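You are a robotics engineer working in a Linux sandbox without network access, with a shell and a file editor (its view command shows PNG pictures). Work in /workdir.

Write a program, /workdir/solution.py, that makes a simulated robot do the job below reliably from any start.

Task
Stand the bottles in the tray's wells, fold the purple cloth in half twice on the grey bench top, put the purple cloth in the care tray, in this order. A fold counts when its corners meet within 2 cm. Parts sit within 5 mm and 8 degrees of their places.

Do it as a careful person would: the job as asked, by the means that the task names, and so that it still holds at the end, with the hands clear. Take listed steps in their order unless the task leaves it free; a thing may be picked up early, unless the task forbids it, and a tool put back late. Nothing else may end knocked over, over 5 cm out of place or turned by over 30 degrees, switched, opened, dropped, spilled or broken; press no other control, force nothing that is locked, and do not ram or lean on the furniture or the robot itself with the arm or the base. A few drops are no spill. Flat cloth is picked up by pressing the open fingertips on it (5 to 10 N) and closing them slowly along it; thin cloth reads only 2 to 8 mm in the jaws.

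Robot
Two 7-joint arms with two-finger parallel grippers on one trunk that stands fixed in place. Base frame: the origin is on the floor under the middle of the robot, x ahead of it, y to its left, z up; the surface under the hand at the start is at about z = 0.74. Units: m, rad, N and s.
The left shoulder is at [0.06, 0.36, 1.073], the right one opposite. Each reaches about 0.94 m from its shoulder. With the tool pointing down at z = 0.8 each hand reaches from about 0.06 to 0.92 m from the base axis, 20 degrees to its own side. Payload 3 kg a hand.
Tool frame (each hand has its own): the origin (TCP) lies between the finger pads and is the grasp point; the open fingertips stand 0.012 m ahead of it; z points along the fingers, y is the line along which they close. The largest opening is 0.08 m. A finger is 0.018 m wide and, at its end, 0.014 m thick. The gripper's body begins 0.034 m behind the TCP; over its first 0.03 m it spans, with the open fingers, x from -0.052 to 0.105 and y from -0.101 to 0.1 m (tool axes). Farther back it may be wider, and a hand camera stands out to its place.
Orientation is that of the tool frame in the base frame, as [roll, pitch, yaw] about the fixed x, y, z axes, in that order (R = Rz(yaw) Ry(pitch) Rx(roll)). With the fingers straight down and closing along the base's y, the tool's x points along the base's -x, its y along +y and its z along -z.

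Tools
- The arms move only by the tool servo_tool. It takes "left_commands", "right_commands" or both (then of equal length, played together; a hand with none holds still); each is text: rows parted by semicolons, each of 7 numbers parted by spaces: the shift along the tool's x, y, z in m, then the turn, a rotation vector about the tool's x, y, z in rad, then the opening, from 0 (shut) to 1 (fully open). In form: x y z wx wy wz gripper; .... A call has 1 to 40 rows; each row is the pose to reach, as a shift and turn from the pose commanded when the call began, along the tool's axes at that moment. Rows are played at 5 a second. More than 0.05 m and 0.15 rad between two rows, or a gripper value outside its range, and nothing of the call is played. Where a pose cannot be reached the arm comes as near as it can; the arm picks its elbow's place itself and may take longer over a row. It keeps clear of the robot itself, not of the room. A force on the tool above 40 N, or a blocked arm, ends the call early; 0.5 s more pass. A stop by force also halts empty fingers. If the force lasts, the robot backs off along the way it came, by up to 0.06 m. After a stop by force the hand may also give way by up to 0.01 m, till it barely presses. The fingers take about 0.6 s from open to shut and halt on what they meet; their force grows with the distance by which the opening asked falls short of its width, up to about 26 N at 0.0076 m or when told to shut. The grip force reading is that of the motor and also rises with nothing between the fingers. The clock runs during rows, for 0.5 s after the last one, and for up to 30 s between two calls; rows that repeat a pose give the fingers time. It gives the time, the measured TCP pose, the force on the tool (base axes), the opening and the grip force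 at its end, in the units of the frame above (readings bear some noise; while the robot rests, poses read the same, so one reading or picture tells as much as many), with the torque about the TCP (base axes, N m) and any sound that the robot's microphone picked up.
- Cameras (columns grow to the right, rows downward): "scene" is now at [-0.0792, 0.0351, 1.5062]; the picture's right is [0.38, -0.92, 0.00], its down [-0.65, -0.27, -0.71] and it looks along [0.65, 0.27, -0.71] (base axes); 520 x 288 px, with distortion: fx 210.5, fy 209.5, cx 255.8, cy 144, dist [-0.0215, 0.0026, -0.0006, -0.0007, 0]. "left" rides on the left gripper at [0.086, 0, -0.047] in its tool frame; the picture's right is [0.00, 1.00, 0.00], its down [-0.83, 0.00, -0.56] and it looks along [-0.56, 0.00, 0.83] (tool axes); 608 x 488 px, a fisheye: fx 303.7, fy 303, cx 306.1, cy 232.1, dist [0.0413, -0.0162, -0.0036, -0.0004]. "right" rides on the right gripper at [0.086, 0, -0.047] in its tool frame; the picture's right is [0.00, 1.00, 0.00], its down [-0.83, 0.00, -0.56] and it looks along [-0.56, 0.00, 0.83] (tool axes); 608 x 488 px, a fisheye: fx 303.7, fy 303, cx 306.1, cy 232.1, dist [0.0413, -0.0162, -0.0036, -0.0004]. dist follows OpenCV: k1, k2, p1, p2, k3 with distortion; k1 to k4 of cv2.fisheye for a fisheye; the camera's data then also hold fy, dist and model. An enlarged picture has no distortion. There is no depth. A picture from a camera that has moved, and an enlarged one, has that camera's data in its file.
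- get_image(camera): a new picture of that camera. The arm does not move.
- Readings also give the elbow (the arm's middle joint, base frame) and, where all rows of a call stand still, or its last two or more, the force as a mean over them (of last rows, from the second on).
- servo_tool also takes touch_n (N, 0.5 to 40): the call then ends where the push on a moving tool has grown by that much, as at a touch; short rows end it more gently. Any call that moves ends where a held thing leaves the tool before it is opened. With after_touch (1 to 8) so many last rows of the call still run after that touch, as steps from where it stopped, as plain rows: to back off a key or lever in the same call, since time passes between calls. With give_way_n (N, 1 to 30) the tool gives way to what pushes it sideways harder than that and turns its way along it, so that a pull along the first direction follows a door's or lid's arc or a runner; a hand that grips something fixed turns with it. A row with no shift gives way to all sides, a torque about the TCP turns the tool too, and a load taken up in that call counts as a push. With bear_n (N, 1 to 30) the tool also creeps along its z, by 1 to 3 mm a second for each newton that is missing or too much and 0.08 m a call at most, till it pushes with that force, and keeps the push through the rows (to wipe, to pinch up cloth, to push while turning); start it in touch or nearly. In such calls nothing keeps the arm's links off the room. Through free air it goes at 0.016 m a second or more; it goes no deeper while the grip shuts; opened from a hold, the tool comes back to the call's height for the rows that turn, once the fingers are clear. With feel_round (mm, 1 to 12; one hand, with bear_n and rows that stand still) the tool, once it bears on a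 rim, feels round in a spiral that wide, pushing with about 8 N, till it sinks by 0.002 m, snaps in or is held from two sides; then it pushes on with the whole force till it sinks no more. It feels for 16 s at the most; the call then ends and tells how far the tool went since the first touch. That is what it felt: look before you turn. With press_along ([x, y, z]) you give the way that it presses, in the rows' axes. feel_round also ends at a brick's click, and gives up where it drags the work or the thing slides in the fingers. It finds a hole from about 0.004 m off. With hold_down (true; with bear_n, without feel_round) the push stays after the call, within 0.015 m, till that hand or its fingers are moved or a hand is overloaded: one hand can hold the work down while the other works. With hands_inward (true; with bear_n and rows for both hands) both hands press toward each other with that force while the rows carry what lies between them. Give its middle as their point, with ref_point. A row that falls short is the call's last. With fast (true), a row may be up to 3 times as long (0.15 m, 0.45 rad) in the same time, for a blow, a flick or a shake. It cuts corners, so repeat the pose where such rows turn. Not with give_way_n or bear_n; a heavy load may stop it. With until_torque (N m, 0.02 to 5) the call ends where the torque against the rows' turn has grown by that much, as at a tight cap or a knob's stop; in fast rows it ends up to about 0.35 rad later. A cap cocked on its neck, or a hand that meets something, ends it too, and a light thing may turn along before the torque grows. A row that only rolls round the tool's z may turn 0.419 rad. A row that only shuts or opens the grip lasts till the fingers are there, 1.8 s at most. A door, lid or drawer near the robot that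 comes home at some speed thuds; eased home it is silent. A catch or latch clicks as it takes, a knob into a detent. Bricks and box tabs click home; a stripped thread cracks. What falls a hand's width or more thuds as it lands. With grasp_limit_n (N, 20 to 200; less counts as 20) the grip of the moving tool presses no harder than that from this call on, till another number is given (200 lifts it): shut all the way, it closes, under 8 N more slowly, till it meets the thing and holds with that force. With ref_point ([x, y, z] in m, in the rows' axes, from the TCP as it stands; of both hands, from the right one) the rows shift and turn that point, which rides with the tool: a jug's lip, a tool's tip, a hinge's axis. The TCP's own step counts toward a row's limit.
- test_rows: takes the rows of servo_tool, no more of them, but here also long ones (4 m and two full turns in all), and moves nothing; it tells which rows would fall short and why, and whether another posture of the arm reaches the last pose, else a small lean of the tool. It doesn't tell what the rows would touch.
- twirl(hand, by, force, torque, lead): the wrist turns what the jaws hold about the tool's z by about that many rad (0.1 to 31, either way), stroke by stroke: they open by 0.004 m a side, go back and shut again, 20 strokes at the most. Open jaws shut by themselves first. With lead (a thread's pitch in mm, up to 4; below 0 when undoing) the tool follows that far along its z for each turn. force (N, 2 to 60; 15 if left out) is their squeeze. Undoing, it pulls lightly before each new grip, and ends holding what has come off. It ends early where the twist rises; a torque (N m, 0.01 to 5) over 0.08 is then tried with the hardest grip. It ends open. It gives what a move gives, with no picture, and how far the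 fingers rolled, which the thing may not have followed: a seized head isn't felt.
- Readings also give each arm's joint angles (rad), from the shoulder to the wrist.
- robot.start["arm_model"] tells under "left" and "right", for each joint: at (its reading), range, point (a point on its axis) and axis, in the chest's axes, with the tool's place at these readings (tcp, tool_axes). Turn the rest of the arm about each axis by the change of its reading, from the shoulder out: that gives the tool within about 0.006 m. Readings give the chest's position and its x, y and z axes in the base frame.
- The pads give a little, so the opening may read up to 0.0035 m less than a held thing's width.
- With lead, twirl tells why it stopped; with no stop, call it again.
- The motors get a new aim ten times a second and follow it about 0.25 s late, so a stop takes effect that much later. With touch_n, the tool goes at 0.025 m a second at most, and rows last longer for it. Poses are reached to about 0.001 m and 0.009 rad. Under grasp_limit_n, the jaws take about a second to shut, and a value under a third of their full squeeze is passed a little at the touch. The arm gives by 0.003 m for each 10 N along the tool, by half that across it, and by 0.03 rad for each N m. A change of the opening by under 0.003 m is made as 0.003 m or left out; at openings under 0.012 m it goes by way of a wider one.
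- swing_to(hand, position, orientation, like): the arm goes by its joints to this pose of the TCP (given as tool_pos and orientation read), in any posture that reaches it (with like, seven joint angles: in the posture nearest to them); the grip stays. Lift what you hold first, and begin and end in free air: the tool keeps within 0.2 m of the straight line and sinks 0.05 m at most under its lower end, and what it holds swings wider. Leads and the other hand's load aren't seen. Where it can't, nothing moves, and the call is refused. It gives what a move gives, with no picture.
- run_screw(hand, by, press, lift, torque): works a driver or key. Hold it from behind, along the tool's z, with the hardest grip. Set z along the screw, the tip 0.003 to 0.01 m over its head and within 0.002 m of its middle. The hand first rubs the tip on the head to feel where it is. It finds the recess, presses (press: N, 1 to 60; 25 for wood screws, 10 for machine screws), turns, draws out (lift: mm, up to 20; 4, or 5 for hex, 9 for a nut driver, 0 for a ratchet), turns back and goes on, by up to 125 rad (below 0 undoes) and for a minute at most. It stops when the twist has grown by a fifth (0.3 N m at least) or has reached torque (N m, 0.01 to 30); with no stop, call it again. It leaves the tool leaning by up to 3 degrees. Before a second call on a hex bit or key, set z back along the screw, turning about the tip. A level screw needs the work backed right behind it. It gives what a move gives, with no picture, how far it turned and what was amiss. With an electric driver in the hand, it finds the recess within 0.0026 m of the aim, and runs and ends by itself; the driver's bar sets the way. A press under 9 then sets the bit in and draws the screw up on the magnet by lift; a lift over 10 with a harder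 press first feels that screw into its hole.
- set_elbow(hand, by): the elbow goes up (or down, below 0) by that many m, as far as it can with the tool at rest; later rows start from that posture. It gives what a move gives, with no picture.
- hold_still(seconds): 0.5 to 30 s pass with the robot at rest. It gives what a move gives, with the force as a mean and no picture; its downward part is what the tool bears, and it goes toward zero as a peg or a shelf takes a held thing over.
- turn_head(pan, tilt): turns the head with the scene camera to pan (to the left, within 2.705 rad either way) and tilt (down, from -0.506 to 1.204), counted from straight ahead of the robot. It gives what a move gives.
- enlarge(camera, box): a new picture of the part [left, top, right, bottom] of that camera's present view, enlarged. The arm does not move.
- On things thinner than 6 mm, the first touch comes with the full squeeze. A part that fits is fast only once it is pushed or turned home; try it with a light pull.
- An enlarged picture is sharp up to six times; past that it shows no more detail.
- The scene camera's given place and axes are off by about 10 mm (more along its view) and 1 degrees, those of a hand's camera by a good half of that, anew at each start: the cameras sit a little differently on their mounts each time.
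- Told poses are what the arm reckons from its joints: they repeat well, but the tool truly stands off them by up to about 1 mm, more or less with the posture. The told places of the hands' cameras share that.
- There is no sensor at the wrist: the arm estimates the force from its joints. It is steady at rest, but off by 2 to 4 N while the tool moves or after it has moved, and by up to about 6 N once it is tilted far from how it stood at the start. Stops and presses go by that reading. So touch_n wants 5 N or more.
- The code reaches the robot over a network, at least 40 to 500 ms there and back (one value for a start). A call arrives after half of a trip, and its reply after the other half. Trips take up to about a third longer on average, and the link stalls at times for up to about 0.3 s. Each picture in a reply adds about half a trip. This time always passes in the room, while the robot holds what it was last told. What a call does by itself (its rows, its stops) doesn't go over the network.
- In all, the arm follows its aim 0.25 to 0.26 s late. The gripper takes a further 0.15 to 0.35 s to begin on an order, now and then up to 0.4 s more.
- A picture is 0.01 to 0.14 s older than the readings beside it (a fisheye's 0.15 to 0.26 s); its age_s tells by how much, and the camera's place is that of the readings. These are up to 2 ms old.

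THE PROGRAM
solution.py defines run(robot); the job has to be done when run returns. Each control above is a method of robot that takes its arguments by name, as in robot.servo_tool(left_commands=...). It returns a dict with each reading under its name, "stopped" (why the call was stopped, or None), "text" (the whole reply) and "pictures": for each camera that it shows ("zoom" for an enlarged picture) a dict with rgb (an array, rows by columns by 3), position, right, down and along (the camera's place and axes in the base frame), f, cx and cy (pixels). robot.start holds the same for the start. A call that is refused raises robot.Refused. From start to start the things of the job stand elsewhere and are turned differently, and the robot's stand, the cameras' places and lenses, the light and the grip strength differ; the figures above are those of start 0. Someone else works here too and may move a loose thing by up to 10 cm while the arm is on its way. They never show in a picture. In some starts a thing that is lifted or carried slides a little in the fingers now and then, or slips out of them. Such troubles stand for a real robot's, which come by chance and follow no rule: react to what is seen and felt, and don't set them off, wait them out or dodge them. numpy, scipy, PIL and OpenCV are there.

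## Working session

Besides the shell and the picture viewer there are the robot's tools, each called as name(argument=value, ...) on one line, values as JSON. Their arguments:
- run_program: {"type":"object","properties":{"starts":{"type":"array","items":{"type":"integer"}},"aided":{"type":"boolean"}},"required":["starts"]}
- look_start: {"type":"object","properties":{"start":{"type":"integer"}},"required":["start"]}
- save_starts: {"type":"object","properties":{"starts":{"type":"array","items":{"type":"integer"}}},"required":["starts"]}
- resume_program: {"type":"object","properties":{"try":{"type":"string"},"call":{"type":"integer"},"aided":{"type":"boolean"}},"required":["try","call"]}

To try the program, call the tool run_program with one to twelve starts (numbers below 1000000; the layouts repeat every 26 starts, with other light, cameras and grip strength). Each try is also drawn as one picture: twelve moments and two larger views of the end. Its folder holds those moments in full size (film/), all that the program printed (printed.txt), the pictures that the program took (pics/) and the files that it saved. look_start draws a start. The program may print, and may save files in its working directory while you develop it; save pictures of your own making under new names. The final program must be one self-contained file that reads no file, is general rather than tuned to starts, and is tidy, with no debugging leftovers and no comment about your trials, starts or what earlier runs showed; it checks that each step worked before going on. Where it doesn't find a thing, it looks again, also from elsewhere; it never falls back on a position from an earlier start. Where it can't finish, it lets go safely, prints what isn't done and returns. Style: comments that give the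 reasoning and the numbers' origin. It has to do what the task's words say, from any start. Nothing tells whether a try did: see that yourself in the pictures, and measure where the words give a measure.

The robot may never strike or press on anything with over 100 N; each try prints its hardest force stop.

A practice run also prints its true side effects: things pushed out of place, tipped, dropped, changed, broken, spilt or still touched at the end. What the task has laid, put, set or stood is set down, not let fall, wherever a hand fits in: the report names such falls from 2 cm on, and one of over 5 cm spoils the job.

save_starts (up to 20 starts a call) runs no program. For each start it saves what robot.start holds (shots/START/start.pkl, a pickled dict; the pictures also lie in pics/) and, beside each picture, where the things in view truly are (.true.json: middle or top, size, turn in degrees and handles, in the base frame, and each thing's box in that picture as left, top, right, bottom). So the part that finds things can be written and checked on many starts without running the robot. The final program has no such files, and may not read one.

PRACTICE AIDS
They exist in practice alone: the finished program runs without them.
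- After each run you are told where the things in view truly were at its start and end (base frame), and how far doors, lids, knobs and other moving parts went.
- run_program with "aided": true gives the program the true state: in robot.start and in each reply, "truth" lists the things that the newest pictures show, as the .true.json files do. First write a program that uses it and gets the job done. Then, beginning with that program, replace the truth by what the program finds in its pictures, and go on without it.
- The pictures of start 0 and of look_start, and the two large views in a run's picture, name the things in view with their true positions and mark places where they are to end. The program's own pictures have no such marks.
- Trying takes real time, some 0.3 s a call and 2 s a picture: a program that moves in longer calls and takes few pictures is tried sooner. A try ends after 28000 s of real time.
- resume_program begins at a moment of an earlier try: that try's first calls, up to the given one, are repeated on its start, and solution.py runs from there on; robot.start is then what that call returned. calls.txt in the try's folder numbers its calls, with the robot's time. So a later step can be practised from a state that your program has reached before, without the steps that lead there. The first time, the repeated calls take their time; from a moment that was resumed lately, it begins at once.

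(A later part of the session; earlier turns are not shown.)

View /workdir/tmp/m.png

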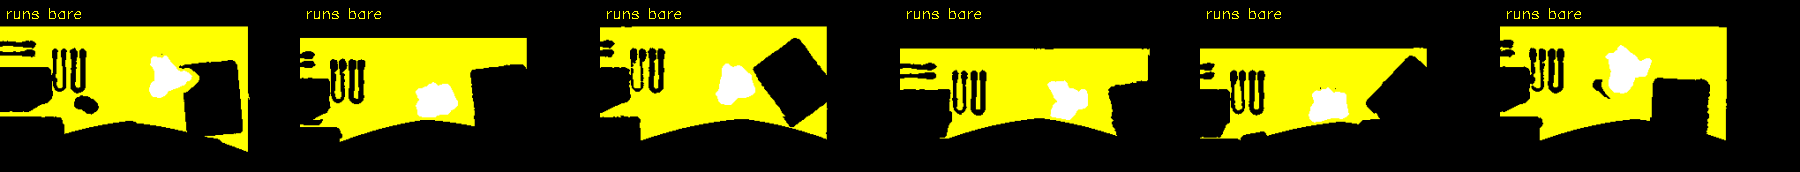

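```bash
cd /workdir && wc -l src/*.py dev/*.py && cat src/p0_core.py
```

```text
  389 src/p0_core.py
  271 src/p1_things.py
  130 src/p2_bench.py
  172 src/p3_bottles.py
   51 src/p4_outline.py
   57 dev/cal.py
  169 dev/cl.py
   31 dev/col.py
   25 dev/e1.py
   20 dev/e2.py
   14 dev/e3.py
   14 dev/e4.py
   14 dev/e5.py
   40 dev/e6.py
    9 dev/e7.py
   67 dev/geo.py
   40 dev/hooks.py
   79 dev/lib0.py
   16 dev/load.py
   16 dev/mont.py
   36 dev/prof.py
   11 dev/room.py
   13 dev/t1.py
   18 dev/t2.py
   18 dev/t3.py
 1720 total
"""Stand three bottles in the tray's wells, fold the cloth twice, lay it in the tray.

All lengths are in metres and all places in the base frame. A hand's pose is the array
[x, y, z, yaw, lean, roll]; with the three angles at zero the fingers point straight down
and the camera sits on the side of the robot.
"""
from collections import namedtuple

import cv2
import numpy as np
from scipy import ndimage
from scipy.optimize import least_squares
from scipy.spatial.transform import Rotation

HANDS = ("left", "right")
SIDE = {"left": 1.0, "right": -1.0}
UP = np.array([0.0, 0.0, 1.0])

# From the robot's description.
BENCH_Z = 0.74
SHOULDER = {hand: np.array([0.06, 0.36 * SIDE[hand], 1.073]) for hand in HANDS}
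FINGERTIP = 0.012                       # the tips stand this far ahead of the TCP
FULL_OPENING = 0.08
CAMERA_AT = np.array([0.086, 0.0, -0.047])
CAMERA_TILT = 0.597                     # a hand's camera looks this far across its fingers
ROW_SHIFT, ROW_TURN = 0.048, 0.14       # just under what one row may do

# Where an idle hand waits: in front of its shoulder, over everything on the bench.
PARK = {hand: np.array([0.42, 0.45 * SIDE[hand], 1.10, 0, 0, 0]) for hand in HANDS}


class Setback(Exception):
    """A step did not work out; the caller looks again and has another go."""


# ------------------------------------------------------------------------------ geometry

def unit(v):
    v = np.asarray(v, float)
    return v / (np.linalg.norm(v, axis=-1, keepdims=True) + 1e-12)


def length(v):
    return np.linalg.norm(v, axis=-1)


def heading(angle):
    return np.stack([np.cos(angle), np.sin(angle)], -1)


def bearing(v):
    return np.arctan2(v[..., 1], v[..., 0])


def wrap(angle, period=2 * np.pi):
    return (angle + period / 2) % period - period / 2


def across(v):
    """A level vector turned a quarter to the left."""
    return np.stack([-v[..., 1], v[..., 0]], -1)


def at_height(xy, z):
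    xy = np.asarray(xy, float)[..., :2]
    return np.concatenate([xy, np.broadcast_to(z, xy.shape[:-1])[..., None]], -1)


def pose_at(xy, z, yaw=0.0, lean=0.0):
    return np.array([xy[0], xy[1], z, yaw, lean, 0.0])


def shifted(pose, by):
    return pose + np.r_[by, np.zeros(6 - len(by))]


def raised(pose, z):
    return shifted(pose, [0, 0, z - pose[2]])


def tool_axes(pose):
    """The tool's axes as columns. A positive lean points the fingers away from the camera."""
    turn = Rotation.from_euler("ZYX", [pose[3], -pose[4], pose[5]])
    return turn.as_matrix() * [-1, 1, -1]


def reach_left(hand, pose):
    """How much reach the arm has to spare at this pose; below zero it is out of reach.

    From the arm model: the last joint's axis is met 0.207 behind the TCP, the wrist lies
    0.088 beside that and can get 0.719 from the shoulder, of which 0.70 is used. The last
    joint turns 2.08 rad inward and 3.65 outward; the elbow's swing takes up some 0.4.
    """
    along = tool_axes(pose)[:, 2]
    out = pose[:3] - 0.207 * along - SHOULDER[hand]
    wrist = out - 0.088 * unit(out - (out @ along) * along)
    inward = SIDE[hand] * (pose[3] - bearing(out))
    return min(0.70 - length(wrist), 0.2 * (1.65 - inward), 0.2 * (inward + 3.3))


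def pose_to_view(point, distance, yaw, lean):
    """The pose whose camera has a point in the clear part of its view, above the fingers."""
    pose = pose_at([0, 0], 0, yaw, lean)
    axes = tool_axes(pose)
    sight = axes @ [-np.sin(CAMERA_TILT - 0.2), 0, np.cos(CAMERA_TILT - 0.2)]
    return shifted(pose, point - distance * sight - axes @ CAMERA_AT)


class Grid:
    """A level raster of the base frame: rows run along x, columns along y."""

    def __init__(self, low, high, cell):
        self.low, self.cell = np.array(low, float), cell
        self.xy = np.stack(np.meshgrid(*(np.arange(a, b, cell) for a, b in zip(low, high)),
                                       indexing="ij"), -1)

    def place(self, index):
        return self.low + np.asarray(index) * self.cell

    def read(self, values, xy):
        index = np.moveaxis((np.asarray(xy) - self.low) / self.cell, -1, 0)
        flat = ndimage.map_coordinates(values.astype(np.float32), index.reshape(2, -1), order=1)
        return flat.reshape(index.shape[1:])


# All of the bench that a hand can get to.
WORKSPACE = Grid((0.24, -0.50), (1.02, 0.86), 0.004)


# ------------------------------------------------------------------------------ pictures

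class Picture:
    """A picture with its lens, and with the camera's pose as corrected for its mount."""

    def __init__(self, data, camera, mount, grey):
        self.data, self.camera, self.grey = data, camera, grey
        self.layers = {}
        told = np.stack([data["right"], data["down"], data["along"]], 1)
        self.position = data["position"] + told @ mount[:3]
        self.axes = told @ Rotation.from_rotvec(mount[3:]).as_matrix()
        self.size = np.array(data["rgb"].shape[1::-1])

    def remounted(self, mount):
        twin = Picture(self.data, self.camera, mount, self.grey)
        twin.layers = self.layers
        return twin

    def project(self, points):
        x, y, z = np.moveaxis((points - self.position) @ self.axes, -1, 0)
        lens, k = self.data, self.data.get("dist")
        if lens.get("model") == "fisheye":
            r = np.hypot(x, y) + 1e-12
            t = np.arctan2(r, z)
            scale = t * (1 + k[0] * t**2 + k[1] * t**4 + k[2] * t**6 + k[3] * t**8) / r
        else:
            z = np.maximum(z, 1e-3)
            r2 = np.minimum((x * x + y * y) / z**2, 4.0)
            scale = (1 + k[0] * r2 + k[1] * r2**2) / z if k is not None else 1 / z
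        return np.stack([lens["cx"] + lens["f"] * scale * x,
                         lens["cy"] + lens.get("fy", lens["f"]) * scale * y], -1)

    def sees(self, points):
        """Whether points fall in the frame, clear of the hand's own fingers and the dark rim."""
        pixels = self.project(points)
        inside = ((pixels > 2) & (pixels < self.size - 3)).all(-1)
        if self.camera in HANDS:
            x, y, z = np.moveaxis(unit((points - self.position) @ self.axes), -1, 0)
            inside &= (y < 0.24) & (z > 0.50)
        return inside

    def pixel_size(self, point):
        return length(point - self.position) / self.data["f"]

    def layer(self, name):
        """One measure of colour for every pixel, with the bench top as neutral and as 1."""
        if not self.layers:
            smooth = cv2.GaussianBlur(self.data["rgb"].astype(np.float32), (0, 0), 0.8)
            r, g, b = np.moveaxis((smooth + 4) / self.grey.astype(np.float32), -1, 0)
            red, blue = np.log(r / g), np.log(b / g)
            light = (r + g + b) / 3
            self.layers.update(red=red, blue=blue, light=light, dark=-light, unblue=-b,
                               warm=red - blue, tint=np.hypot(red, blue))
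        return self.layers[name]

    def read(self, name, pixels):
        return ndimage.map_coordinates(self.layer(name), [pixels[..., 1], pixels[..., 0]],
                                       order=1, mode="nearest")


def bench_grey(data):
    """The bench top's colour to this camera: the median of the neutral pixels that fall on it."""
    plain = Picture(data, None, np.zeros(6), None)
    points = at_height(Grid((0.45, -0.45), (0.90, 0.50), 0.01).xy, BENCH_Z)
    u, v = plain.project(points)[plain.sees(points)].astype(int).T
    colours = data["rgb"][v, u] + 4.0
    tint = np.ptp(np.log(colours), axis=1)
    return np.median(colours[tint <= np.percentile(tint, 60)], axis=0)


def ramp(value, low, high):
    """0 at low, 1 at high and straight between them: a soft threshold."""
    return np.clip((value - low) / (high - low), 0, 1)


# A stretch of a model's outline: its points, a step outward from each of them, and the layer
# that falls off in that direction.
Edge = namedtuple("Edge", "points outward layer")


def trace(picture, edge, reach):
    """Where, within reach of a modelled edge, the picture has it: pixels, normals, found."""
    pixels = picture.project(edge.points)
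    normals = across(unit(np.gradient(pixels, axis=0)))
    outward = picture.project(edge.points + 0.002 * edge.outward) - pixels
    normals *= np.sign((outward * normals).sum(1))[:, None]
    span = max(2.5, reach / picture.pixel_size(edge.points.mean(0)))
    steps = np.arange(-span, span, 0.2)
    values = picture.read(edge.layer, pixels[:, None] + steps[:, None] * normals[:, None])
    fall = -ndimage.gaussian_filter1d(values, 4, axis=1, order=1, mode="nearest") / 0.2
    best = fall.argmax(1)
    # Grain gives slopes of about 0.01 a pixel; a real edge is several times steeper.
    found = (fall.max(1) > 0.03) & (best > 2) & (best < len(steps) - 3) & picture.sees(edge.points)
    return pixels + steps[best, None] * normals, normals, found


def fit_edges(model, guess, spread, reaches):
    """Fit a model's numbers to the edges in pictures, searching ever more narrowly.

    model(numbers) gives (picture, edge) pairs; spread says how far each number may plausibly
    lie from its guess. Returns the numbers and the share of the visible outline that lies
    within 0.7 mm of an edge, which tells a true fit from a false one.
    """
    guess = np.array(guess, float)
    numbers = guess
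    for reach in reaches:
        traced = [trace(picture, edge, reach) for picture, edge in model(numbers)]

        def misfit(trial):
            rows = [((picture.project(edge.points) - pixels) * normals).sum(1)[found]
                    * picture.pixel_size(edge.points[0])
                    for (picture, edge), (pixels, normals, found) in zip(model(trial), traced)]
            return np.concatenate(rows + [0.0003 * (trial - guess) / spread])

        result = least_squares(misfit, numbers, loss="cauchy", f_scale=reach / 5,
                               x_scale=spread, max_nfev=15, gtol=None)
        numbers = result.x
    visible = sum(picture.sees(edge.points).sum() for picture, edge in model(numbers))
    return numbers, (np.abs(result.fun[:-len(guess)]) < 0.0007).sum() / max(visible, 20)


# ------------------------------------------------------------------------------ the robot

class Rig:
    """The robot's controls in terms of absolute poses and corrected pictures."""

    def __init__(self, robot):
        self.robot = robot
        self.readings = robot.start
        self.aim = {hand: np.zeros(6) for hand in HANDS}
        self.aim = {hand: self.pose(hand) for hand in HANDS}
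        self.opening = {hand: FULL_OPENING if self.width(hand) > 0.03 else 0.0 for hand in HANDS}
        self.mount = {camera: np.zeros(6) for camera in (*HANDS, "scene")}
        self.lens, self.grey = {}, {}

    def pose(self, hand):
        axes = Rotation.from_euler("xyz", self.readings[hand + "_orientation"]).as_matrix()
        yaw, pitch, roll = Rotation.from_matrix(axes * [-1, 1, -1]).as_euler("ZYX")
        yaw = self.aim[hand][3] + wrap(yaw - self.aim[hand][3])
        return np.r_[self.readings[hand + "_tool_pos"], yaw, -pitch, roll]

    def width(self, hand):
        return self.readings[hand + "_width"]

    def rows(self, hand, track):
        start, axes = self.aim[hand], tool_axes(self.aim[hand])
        rows = [[*(pose[:3] - start[:3]) @ axes,
                 *Rotation.from_matrix(axes.T @ tool_axes(pose)).as_rotvec(),
                 opening / FULL_OPENING] for pose, opening in track]
        return "; ".join(" ".join(f"{value:.5f}" for value in row) for row in rows)

    def play(self, tracks, **options):
        """Play a list of (pose, opening) for each hand. Returns why it stopped, or None."""
        for first in range(0, len(next(iter(tracks.values()))), 40):
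            part = {hand: track[first:first + 40] for hand, track in tracks.items()}
            self.readings = self.robot.servo_tool(
                **{hand + "_commands": self.rows(hand, track) for hand, track in part.items()},
                **options)
            stopped = self.readings["stopped"]
            for hand, track in part.items():
                self.aim[hand], self.opening[hand] = track[-1]
                measured = self.pose(hand)
                off = measured - self.aim[hand]
                # Rows count from the commanded pose, which a stop or a press leaves elsewhere.
                if length(off[3:]) > 0.016 or "measured one" in (stopped or ""):
                    self.aim[hand] = measured
                elif length(off[:3]) > 0.003 or stopped or "bear_n" in options:
                    self.aim[hand] = np.r_[measured[:3], self.aim[hand][3:]]
            if stopped:
                return stopped
        return None

    def legs(self, routes, speed):
        """Rows along each hand's poses in turn, with the hands in step and every leg eased."""
        tracks = {hand: [] for hand in routes}
        at = dict(self.aim)
        for goals in zip(*routes.values()):
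            ways = {hand: goal - at[hand] for hand, goal in zip(routes, goals)}
            rows = max(max(length(way[:3]) / min(speed / 5, ROW_SHIFT), length(way[3:]) / ROW_TURN)
                       for way in ways.values())
            count = int(np.ceil(1.3 * rows + 1e-9))
            for u in np.arange(1, count + 1) / count:
                eased = u - 0.25 * np.sin(2 * np.pi * u) / (2 * np.pi)
                for hand, way in ways.items():
                    tracks[hand].append((at[hand] + eased * way, self.opening[hand]))
            at.update(zip(routes, goals))
        return tracks

    def move_hands(self, routes, speed=0.24):
        """Take hands through free air, and make sure that they got there."""
        # The last row is repeated: a hand's picture is a quarter of a second old.
        tracks = {hand: track + track[-1:] for hand, track in self.legs(routes, speed).items()}
        stopped = self.play(tracks)
        if stopped:
            raise Setback(stopped)
        for hand, route in routes.items():
            if length((self.pose(hand) - route[-1])[:3]) > 0.008:
                raise Setback(f"the {hand} hand fell short of its pose")

    def move(self, hand, *poses, speed=0.24):
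        self.move_hands({hand: poses}, speed)

    def travel(self, hand, pose, height):
        """Rise to a safe height, cross over and come down on a pose."""
        start = self.aim[hand]
        self.move(hand, raised(start, max(start[2], height)),
                  raised(pose, max(pose[2], height)), pose)

    def settle(self, hand, pose):
        """Come onto a pose more closely than one move does, by making up what is missing."""
        for _ in range(3):
            off = pose - self.pose(hand)
            if length(off[:2]) < 0.0004 and length(off[3:]) < 0.006:
                break
            self.move(hand, self.aim[hand] + off, speed=0.08)

    def touch_down(self, hand, z, force=6.0):
        """Go straight down to z at the most. Returns whether something was met."""
        tracks = self.legs({hand: [raised(self.aim[hand], z)]}, speed=0.05)
        return bool(self.play(tracks, touch_n=force))

    def grip(self, openings):
        self.play({hand: [(self.aim[hand], opening)] * 2 for hand, opening in openings.items()})

    def park(self, *hands):
        routes = {hand: [raised(self.aim[hand], max(self.aim[hand][2], 1.0)), PARK[hand]]
                  for hand in hands if length(self.aim[hand] - PARK[hand]) > 0.01}
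        if routes:
            self.move_hands(routes)

    def look(self, camera):
        data = self.robot.get_image(camera=camera)["pictures"][camera]
        self.lens[camera] = data
        if camera not in self.grey:
            self.grey[camera] = bench_grey(data)
        return Picture(data, camera, self.mount[camera], self.grey[camera])

    def look_closely(self, hand, points):
        """An enlarged picture from a hand's camera that takes in the given points."""
        if hand not in self.lens:
            self.look(hand)
        pose = self.pose(hand)
        axes = tool_axes(pose)
        sin, cos = np.sin(CAMERA_TILT), np.cos(CAMERA_TILT)
        now = dict(self.lens[hand], position=pose[:3] + axes @ CAMERA_AT, right=axes[:, 1],
                   down=axes @ [-cos, 0, -sin], along=axes @ [-sin, 0, cos])
        whole = Picture(now, hand, self.mount[hand], None)
        pixels = whole.project(np.reshape(points, (-1, 3)))
        low = np.clip(pixels.min(0), 0, whole.size - 60)
        high = np.clip(pixels.max(0), low + 60, whole.size)
        reply = self.robot.enlarge(camera=hand, box=[int(v) for v in (*low, *high)])
        return Picture(reply["pictures"]["zoom"], hand, self.mount[hand], self.grey[hand])


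def cube(middle, half):
    """The corners of a box, to say what a picture should take in."""
    signs = np.array([[x, y, z] for x in (-1, 1) for y in (-1, 1) for z in (-1, 1)])
    return middle + signs * half
```

```bash
cd /workdir && cat src/p1_things.py src/p2_bench.py
```

```text
# ------------------------------------------------------------------------------ the tray

# Measured in rectified close-ups. In the tray's own frame x runs along the row of wells,
# from the widest to the narrowest, and y from the compartment to the wells.
TRAY_HALF = np.array([0.110, 0.138])
TRAY_RIM_Z = BENCH_Z + 0.030
TRAY_FLOOR_Z = BENCH_Z + 0.005
COMPARTMENT = np.array([0.0, -0.028])   # its middle; inside it is 0.21 square
WELL_PLAY = 0.0015                      # each well's radius exceeds its bottle's by this


class Bottle(namedtuple("Bottle", "name radius height hue well")):
    """A kind of bottle. The hue is the bearing of its colour in the (red, blue) layers."""

    CAP_RADIUS, CAP_HEIGHT = 0.010, 0.016
    LABEL_FROM = 0.0305

    @property
    def label_to(self):
        """Where the label's white ends; its top seventh is a dark band."""
        return self.LABEL_FROM + 0.86 * (self.height - 0.035 - self.LABEL_FROM)

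    @property
    def shoulder(self):
        return self.height - 0.032

    @property
    def grip_height(self):
        """With the TCP here the pads cover the cap and the tips stay off the shoulder."""
        return self.height - 0.007


# Tallest first, so that the hand's body passes over those that still stand about.
BOTTLES = (Bottle("polish bottle", 0.0200, 0.110, np.radians(-56), (-0.068, 0.110)),
           Bottle("cleaner bottle", 0.0165, 0.098, np.radians(-143), (0.004, 0.110)),
           Bottle("oil bottle", 0.0130, 0.086, np.radians(-81), (0.072, 0.110)))


def on_tray(tray, xy):
    """Places of the tray's frame in the base frame; a tray is [x, y, yaw]."""
    xy = np.asarray(xy, float)
    return tray[:2] + xy[..., :1] * heading(tray[2]) + xy[..., 1:] * across(heading(tray[2]))


def tray_edges(tray, picture, layer="unblue", wells=True):
    """The tray's outline as the picture should show it, and the far rims of its wells."""
    edges = []
    for out in np.array([[1, 0], [-1, 0], [0, 1], [0, -1]]):
        local = (out + np.linspace(-0.92, 0.92, 24)[:, None] * across(out)) * TRAY_HALF
        normal = on_tray(tray, out) - tray[:2]
        # A side that faces the camera shows its foot, any other its rim. The compartment's
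        # walls are rounded off at both, by about a millimetre.
        rounded = local[:, 1] < 0.082
        if (picture.position[:2] - on_tray(tray, out * TRAY_HALF)) @ normal > 0:
            z, inset = BENCH_Z, 0.0005 + 0.0008 * rounded
        else:
            z, inset = TRAY_RIM_Z - 0.0015 * rounded, 0.0002 + 0 * rounded
        edges.append(Edge(at_height(on_tray(tray, local - inset[:, None] * out), z),
                          at_height(normal, 0), layer))
    for bottle in BOTTLES if wells else ():
        middle = on_tray(tray, bottle.well)
        ring = heading(bearing(middle - picture.position[:2]) + np.linspace(-1.2, 1.2, 14))
        edges.append(Edge(at_height(middle + (bottle.radius + WELL_PLAY) * ring, TRAY_RIM_Z),
                          at_height(-ring, 0), "light"))
    return edges


def tray_box(tray):
    corners = on_tray(tray, cube(np.zeros(3), 1)[:, :2] * (TRAY_HALF + 0.03))
    return at_height(corners, np.tile([BENCH_Z, TRAY_RIM_Z], 4))


def spot_tray(pictures):
    """The tray's rough place: a rectangle of its size with wood inside and none around it."""
    points = at_height(WORKSPACE.xy, TRAY_RIM_Z - 0.01)
    votes, views = 0, 0
    for picture in pictures:
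        pixels, seen = picture.project(points), picture.sees(points)
        # The wood's red reads 0.22 to 0.35, that of the brown floor 0.13 at the most.
        wood = (ramp(picture.read("red", pixels), 0.12, 0.22)
                * ramp(picture.read("blue", pixels), -0.05, -0.20))
        votes, views = votes + seen * (2 * wood - 1), views + seen
    votes = (votes / np.maximum(views, 1)).astype(np.float32)
    offsets = Grid((-0.22, -0.22), (0.222, 0.222), WORKSPACE.cell).xy
    best = (0.0, None)
    for yaw in np.arange(0, np.pi, np.radians(3)):
        beyond = (np.abs(offsets @ np.stack([heading(yaw), across(heading(yaw))], 1))
                  - TRAY_HALF).max(-1)
        inside, around = beyond < 0, (beyond >= 0) & (beyond < 0.025)
        template = (inside / inside.sum() - around / around.sum()).astype(np.float32) / 2
        score = cv2.filter2D(votes, -1, template, borderType=cv2.BORDER_CONSTANT)
        if score.max() > best[0]:
            peak = np.unravel_index(score.argmax(), score.shape)
            best = (score.max(), np.r_[WORKSPACE.place(peak), yaw])
    return best[1] if best[0] > 0.4 else None


def facing_wells(tray, picture):
    """The outline fits both ways round; take the way in which the wells' dark mouths fit too."""
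    def contrast(trial):
        ring = heading(np.linspace(0, 2 * np.pi, 24, endpoint=False))
        total = 0.0
        for bottle in BOTTLES:
            inner, outer = (np.log(picture.read("light", picture.project(at_height(
                on_tray(trial, bottle.well) + (bottle.radius + margin) * ring, TRAY_RIM_Z))))
                for margin in (-0.003, 0.005))
            total += np.abs(outer - inner).mean()
        return total
    return max((tray, tray + [0, 0, np.pi]), key=contrast)


def fit_tray(tray, picture, reach=0.012):
    spread = [0.02, 0.02, 0.1]
    if reach > 0.004:
        tray, _ = fit_edges(lambda t: [(picture, e) for e in tray_edges(t, picture, "warm", False)],
                            tray, spread, (reach, 0.005))
    return fit_edges(lambda t: [(picture, e) for e in tray_edges(t, picture)],
                     tray, spread, (0.003, 0.0015))


def fit_mounts(tray, pictures):
    """The tray's place together with how both hands' cameras truly sit on their mounts.

    The tray keeps still while the cameras turn and shift, so only the true mounts make its
    outline fit in all pictures at once.
    """
    def model(numbers, **how):
        mounts = dict(zip(HANDS, numbers[3:].reshape(2, 6)))
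        true = [picture.remounted(mounts[picture.camera]) for picture in pictures]
        return [(p, edge) for p in true for edge in tray_edges(numbers[:3], p, **how)]

    spread = np.r_[0.02, 0.02, 0.1, np.tile([0.005] * 3 + [0.01] * 3, 2)]
    numbers, _ = fit_edges(lambda n: model(n, layer="warm", wells=False),
                           np.r_[tray, np.zeros(12)], spread, (0.018, 0.007))
    first = pictures[0].remounted(numbers[3:9])
    numbers[:3] = facing_wells(numbers[:3], first)
    numbers, share = fit_edges(model, numbers, spread, (0.003, 0.0015))
    return numbers[:3], dict(zip(HANDS, numbers[3:].reshape(2, 6))), share


# ------------------------------------------------------------------------------ the bottles

def bottle_likeness(picture, bottle, feet, axis):
    """From 0 to 1: coloured body, pale label, coloured shoulder and black cap, each in place."""
    sight = picture.position - feet
    facing = unit(sight - (sight * axis).sum(-1, keepdims=True) * axis)

    def part(radius, height):
        pixels = picture.project(feet + radius * facing + height * axis)
        return [picture.read(name, pixels) for name in ("red", "blue", "light")]

    def coloured(red, blue, tint, tolerance):
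        off_hue = np.abs(wrap(np.arctan2(blue, red) - bottle.hue))
        return (ramp(np.hypot(red, blue), tint / 2, tint)
                * ramp(off_hue, tolerance + 0.15, tolerance))

    # The shoulder faces the light and shows the full colour; sheen dulls the body's.
    shoulder = coloured(*part((bottle.radius + 0.008) / 2, bottle.shoulder + 0.005)[:2], 0.9, 0.15)
    body = coloured(*part(bottle.radius, bottle.LABEL_FROM / 2)[:2], 0.35, 0.45)
    red, blue, light = part(bottle.radius, (bottle.LABEL_FROM + bottle.label_to) / 2)
    label = ramp(np.hypot(red, blue), 0.4, 0.2) * ramp(light, 0.4, 0.6)
    red, blue, light = part(0.003, bottle.height - 0.004)
    cap = ramp(np.hypot(red, blue), 0.25, 0.12) * ramp(light, 0.7, 0.45)
    seen = picture.sees(feet) & picture.sees(feet + bottle.height * axis)
    return seen * cap * shoulder * (0.3 + 0.7 * body) * (0.2 + 0.8 * label)


def spot_bottle(pictures, bottle):
    """The rough place of a bottle that stands on the bench or in a well, or None."""
    feet = at_height(WORKSPACE.xy, BENCH_Z)
    # The cameras' errors part the pictures' peaks by a cell or two, so each is widened.
    scores = np.array([ndimage.gaussian_filter(ndimage.maximum_filter(
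        bottle_likeness(picture, bottle, feet, UP), 3), 1.0) for picture in pictures])
    total = (scores**2).sum(0)
    peak = np.unravel_index(total.argmax(), total.shape)
    # Leads, wood and print score up to 0.35, a bottle seen from the side close to 1.
    return WORKSPACE.place(peak) if scores.max(0)[peak] > 0.45 else None


def bottle_edges(picture, bottle, foot, axis, held=False):
    """A bottle's outline and the label's two rims. In the hand, the fingers hide the cap."""
    sight = picture.position - foot
    sight = sight - (sight @ axis) * axis
    facing, distance = unit(sight), length(sight)
    sideways = np.cross(axis, facing)

    def around(angles):
        return np.cos(angles)[:, None] * facing + np.sin(angles)[:, None] * sideways

    def arc(radius, height, outward, layer, behind=0.0):
        ring = around(behind + np.linspace(-1.1, 1.1, 16))
        return Edge(foot + radius * ring + height * axis, outward * axis, layer)

    def flanks(radius, low, high, layer):
        tangent = np.arccos(min(radius / distance, 1.0))
        heights = np.linspace(low, high, 10)[:, None]
        return [Edge(foot + radius * out + heights * axis, out, layer)
                for out in around(np.array([-tangent, tangent]))]

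    edges = [arc(bottle.radius, bottle.LABEL_FROM, 1, "unblue"),
             arc(bottle.radius, bottle.label_to, 1, "light")]
    if held:
        return edges + flanks(bottle.radius, bottle.LABEL_FROM + 0.001, bottle.label_to, "light")
    top = bottle.height
    return (edges + [arc(bottle.CAP_RADIUS - 0.0003, top, 1, "dark", np.pi)]
            + flanks(bottle.radius, 0.004, bottle.LABEL_FROM - 0.002, "unblue")
            + flanks(bottle.CAP_RADIUS, top - 0.012, top - 0.002, "dark"))


def fit_bottle(picture, bottle, xy, floor=BENCH_Z):
    """A standing bottle's exact place, and how well it fits there."""
    def model(place):
        foot = at_height(place, floor)
        return [(picture, edge) for edge in bottle_edges(picture, bottle, foot, UP)]
    return fit_edges(model, xy, [0.02, 0.02], (0.007, 0.003, 0.0015))


def fit_held_bottle(picture, bottle, foot, axis):
    """A held bottle's foot and axis, starting from where the grip should have left them."""
    def posed(numbers):
        tilted = unit(axis + at_height(numbers[3:], 0))
        return foot + numbers[:3] + bottle.grip_height * (axis - tilted), tilted

    def model(numbers):
        return [(picture, edge) for edge in bottle_edges(picture, bottle, *posed(numbers), True)]

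    numbers, share = fit_edges(model, np.zeros(5), [0.002, 0.002, 0.002, 0.02, 0.02],
                               (0.006, 0.003, 0.0012))
    return *posed(numbers), share


# ------------------------------------------------------------------------------ the bench

def purple(picture, pixels):
    """From 0 to 1. The cloth's blue reads 0.3 to 0.7; blue leads and print lack its red."""
    return (ramp(picture.read("blue", pixels), 0.08, 0.24)
            * ramp(picture.read("red", pixels), -0.08, 0.0))


def largest_patch(mask):
    labels, count = ndimage.label(mask)
    return labels == 1 + np.bincount(labels.ravel())[1:].argmax() if count else mask


def cloth_cells(pictures):
    """The cells of the workspace that most pictures show purple."""
    points = at_height(WORKSPACE.xy, BENCH_Z + 0.01)
    votes = sum(picture.sees(points) * (purple(picture, picture.project(points)) - 0.45)
                for picture in pictures)
    return largest_patch(ndimage.binary_opening(votes > 0, iterations=2))


def bare_cells(pictures):
    """The cells of the workspace that are bare bench top, or lie under the cloth.

    Bare top is neutral in colour and smooth; shadows are too soft to count as edges. A cell
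    is bare if any picture shows it so, since tall things hide other cells in each. The
    floor is cut off by the bench's edge, so only the largest patch is kept.
    """
    points = at_height(WORKSPACE.xy, BENCH_Z)
    bare = False
    for picture in pictures:
        pixels = picture.project(points)
        light = picture.read("light", pixels)
        slope = ndimage.gaussian_gradient_magnitude(np.log(light), 0.7)
        rough = (picture.read("tint", pixels) > 0.16) | (slope > 0.05) | (light < 0.5)
        cloth = ndimage.binary_dilation(purple(picture, pixels) > 0.5, iterations=5)
        bare = bare | (picture.sees(points) & (cloth | ~ndimage.binary_dilation(rough)))
    return largest_patch(bare)


# ------------------------------------------------------------------------------ looking round

# At this height the fingertips pass over the tallest bottle with 5 cm to spare.
CRUISE_Z = 0.92

# Poses from which the two cameras see all of the workspace, each set from another side.
OVERVIEWS = ({"left": [0.38, 0.36, 1.12, -0.2, 0.05, 0], "right": [0.38, -0.16, 1.12, 0.2, 0.05, 0]},
             {"left": [0.62, 0.34, 1.12, -1.2, 0.00, 0], "right": [0.55, -0.22, 1.12, 1.0, 0.00, 0]},
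             {"left": [0.55, 0.20, 1.15, 0.4, -0.3, 0], "right": [0.55, -0.30, 1.15, 0.0, -0.3, 0]})


def within_reach(hand, pose):
    """The pose, drawn toward the shoulder as far as it takes."""
    inward = unit(SHOULDER[hand][:2] - pose[:2])
    for _ in range(40):
        if reach_left(hand, pose) > 0:
            break
        pose = shifted(pose, 0.01 * inward)
    return pose


def hand_clearance(pose, opening, points):
    """The gap between a hand and the nearest of some points.

    The hand is three boxes in the tool's axes: fingers, body with camera, and wrist.
    """
    spread = opening / 2 + 0.028
    boxes = np.array([[[-0.012, -spread, -0.034], [0.012, spread, FINGERTIP]],
                      [[-0.052, -0.101, -0.120], [0.105, 0.101, -0.034]],
                      [[-0.070, -0.070, -0.300], [0.070, 0.070, -0.120]]])
    local = ((points - pose[:3]) @ tool_axes(pose))[:, None]
    outside = np.maximum(boxes[:, 0] - local, local - boxes[:, 1])
    gaps = np.where(outside.max(-1) > 0, length(np.maximum(outside, 0)), outside.max(-1))
    return gaps.min(initial=1.0)


class Bench:
    """What was last seen on the bench, and the ways of looking at it anew."""

    def __init__(self, rig):
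        self.rig = rig
        self.tray = None
        self.bottles = {}           # where each stands, be it on the bench or in its well
        self.cloth = self.bare = None

    def overview(self, turn=0):
        poses = OVERVIEWS[turn % len(OVERVIEWS)]
        self.rig.move_hands({hand: [raised(self.rig.aim[hand], max(self.rig.aim[hand][2], 1.0)),
                                    np.array(poses[hand], float)] for hand in HANDS})
        pictures = [self.rig.look(hand) for hand in HANDS]
        self.cloth, self.bare = cloth_cells(pictures), bare_cells(pictures)
        return pictures

    def search(self, spot):
        """Look over the bench, from further sides if need be, till spot(pictures) finds a thing."""
        pictures = []
        for turn in range(len(OVERVIEWS)):
            pictures += self.overview(turn)
            found = spot(pictures)
            if found is not None:
                return found
        return None

    def over_tray(self):
        """Find the tray anywhere on the bench, and look straight down on it."""
        def spot(pictures):
            tray = spot_tray(pictures)
            if tray is None:
                return None
            view = pose_to_view(at_height(tray, TRAY_RIM_Z), 0.35, 0.0, -0.35)
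            self.rig.move("left", within_reach("left", view))
            return spot_tray([self.rig.look("left")])

        tray = self.search(spot)
        if tray is None:
            raise Setback("the tray is nowhere to be seen")
        return tray

    def calibrate(self):
        """Find the tray, and use it to learn how the hands' cameras sit on their mounts."""
        rig = self.rig
        tray = self.over_tray()
        pictures = [rig.look_closely("left", tray_box(tray))]
        # Turning the hand shows a camera's offset, shifting it sideways shows its twist.
        views = {"left": [(0.9, 0, 0), (0, 0.15, 0.15), (-1.5, -0.1, 0), (0, 0.1, -0.2)],
                 "right": [(0.2, 0.1, -0.3), (0.5, 0.2, -0.1), (1.9, 0.2, 0)]}
        for hand, other in (HANDS, HANDS[::-1]):
            rig.park(other)
            for yaw, lean, aside in views[hand]:
                pose = pose_to_view(at_height(tray, TRAY_RIM_Z) + [0, aside, 0], 0.35, yaw, lean)
                rig.move(hand, within_reach(hand, pose))
                pictures.append(rig.look_closely(hand, tray_box(tray)))
        tray, mounts, share = fit_mounts(tray, pictures)
        if share < 0.55:
            raise Setback("the tray did not look the same from all sides")
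        self.tray = tray
        rig.mount.update(mounts)

    def check_tray(self):
        """Refit the tray from where the left hand is. False if it isn't about where it was."""
        picture = self.rig.look_closely("left", tray_box(self.tray))
        tray, share = fit_tray(self.tray, picture)
        if share > 0.5:
            self.tray = tray
        return share > 0.5

    def find_tray(self):
        """Look for the tray all over, as it may have been moved."""
        tray = self.over_tray()
        tray[2] = self.tray[2] + wrap(tray[2] - self.tray[2], np.pi)
        self.tray = tray
        if not self.check_tray():
            raise Setback("the tray can't be made out")

    def obstacles(self, but=None, cloth=True):
        """Points on the tops of what stands about."""
        ring = heading(np.arange(8) * np.pi / 4)
        tray = Grid(-TRAY_HALF, TRAY_HALF + 0.001, 0.011).xy.reshape(-1, 2)
        points = [at_height(on_tray(self.tray, tray), TRAY_RIM_Z)]
        if cloth:
            # A heap of this cloth stands up to 7 cm high.
            points.append(at_height(WORKSPACE.xy[::2, ::2][self.cloth[::2, ::2]], BENCH_Z + 0.07))
        for bottle, xy in self.bottles.items():
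            if bottle != but:
                points += [at_height(xy + bottle.CAP_RADIUS * ring, TRAY_FLOOR_Z + bottle.height)]
                points += [at_height(xy + bottle.radius * ring, TRAY_FLOOR_Z + share * bottle.shoulder)
                           for share in (0.5, 0.75, 1.0)]
        return np.concatenate(points)
```

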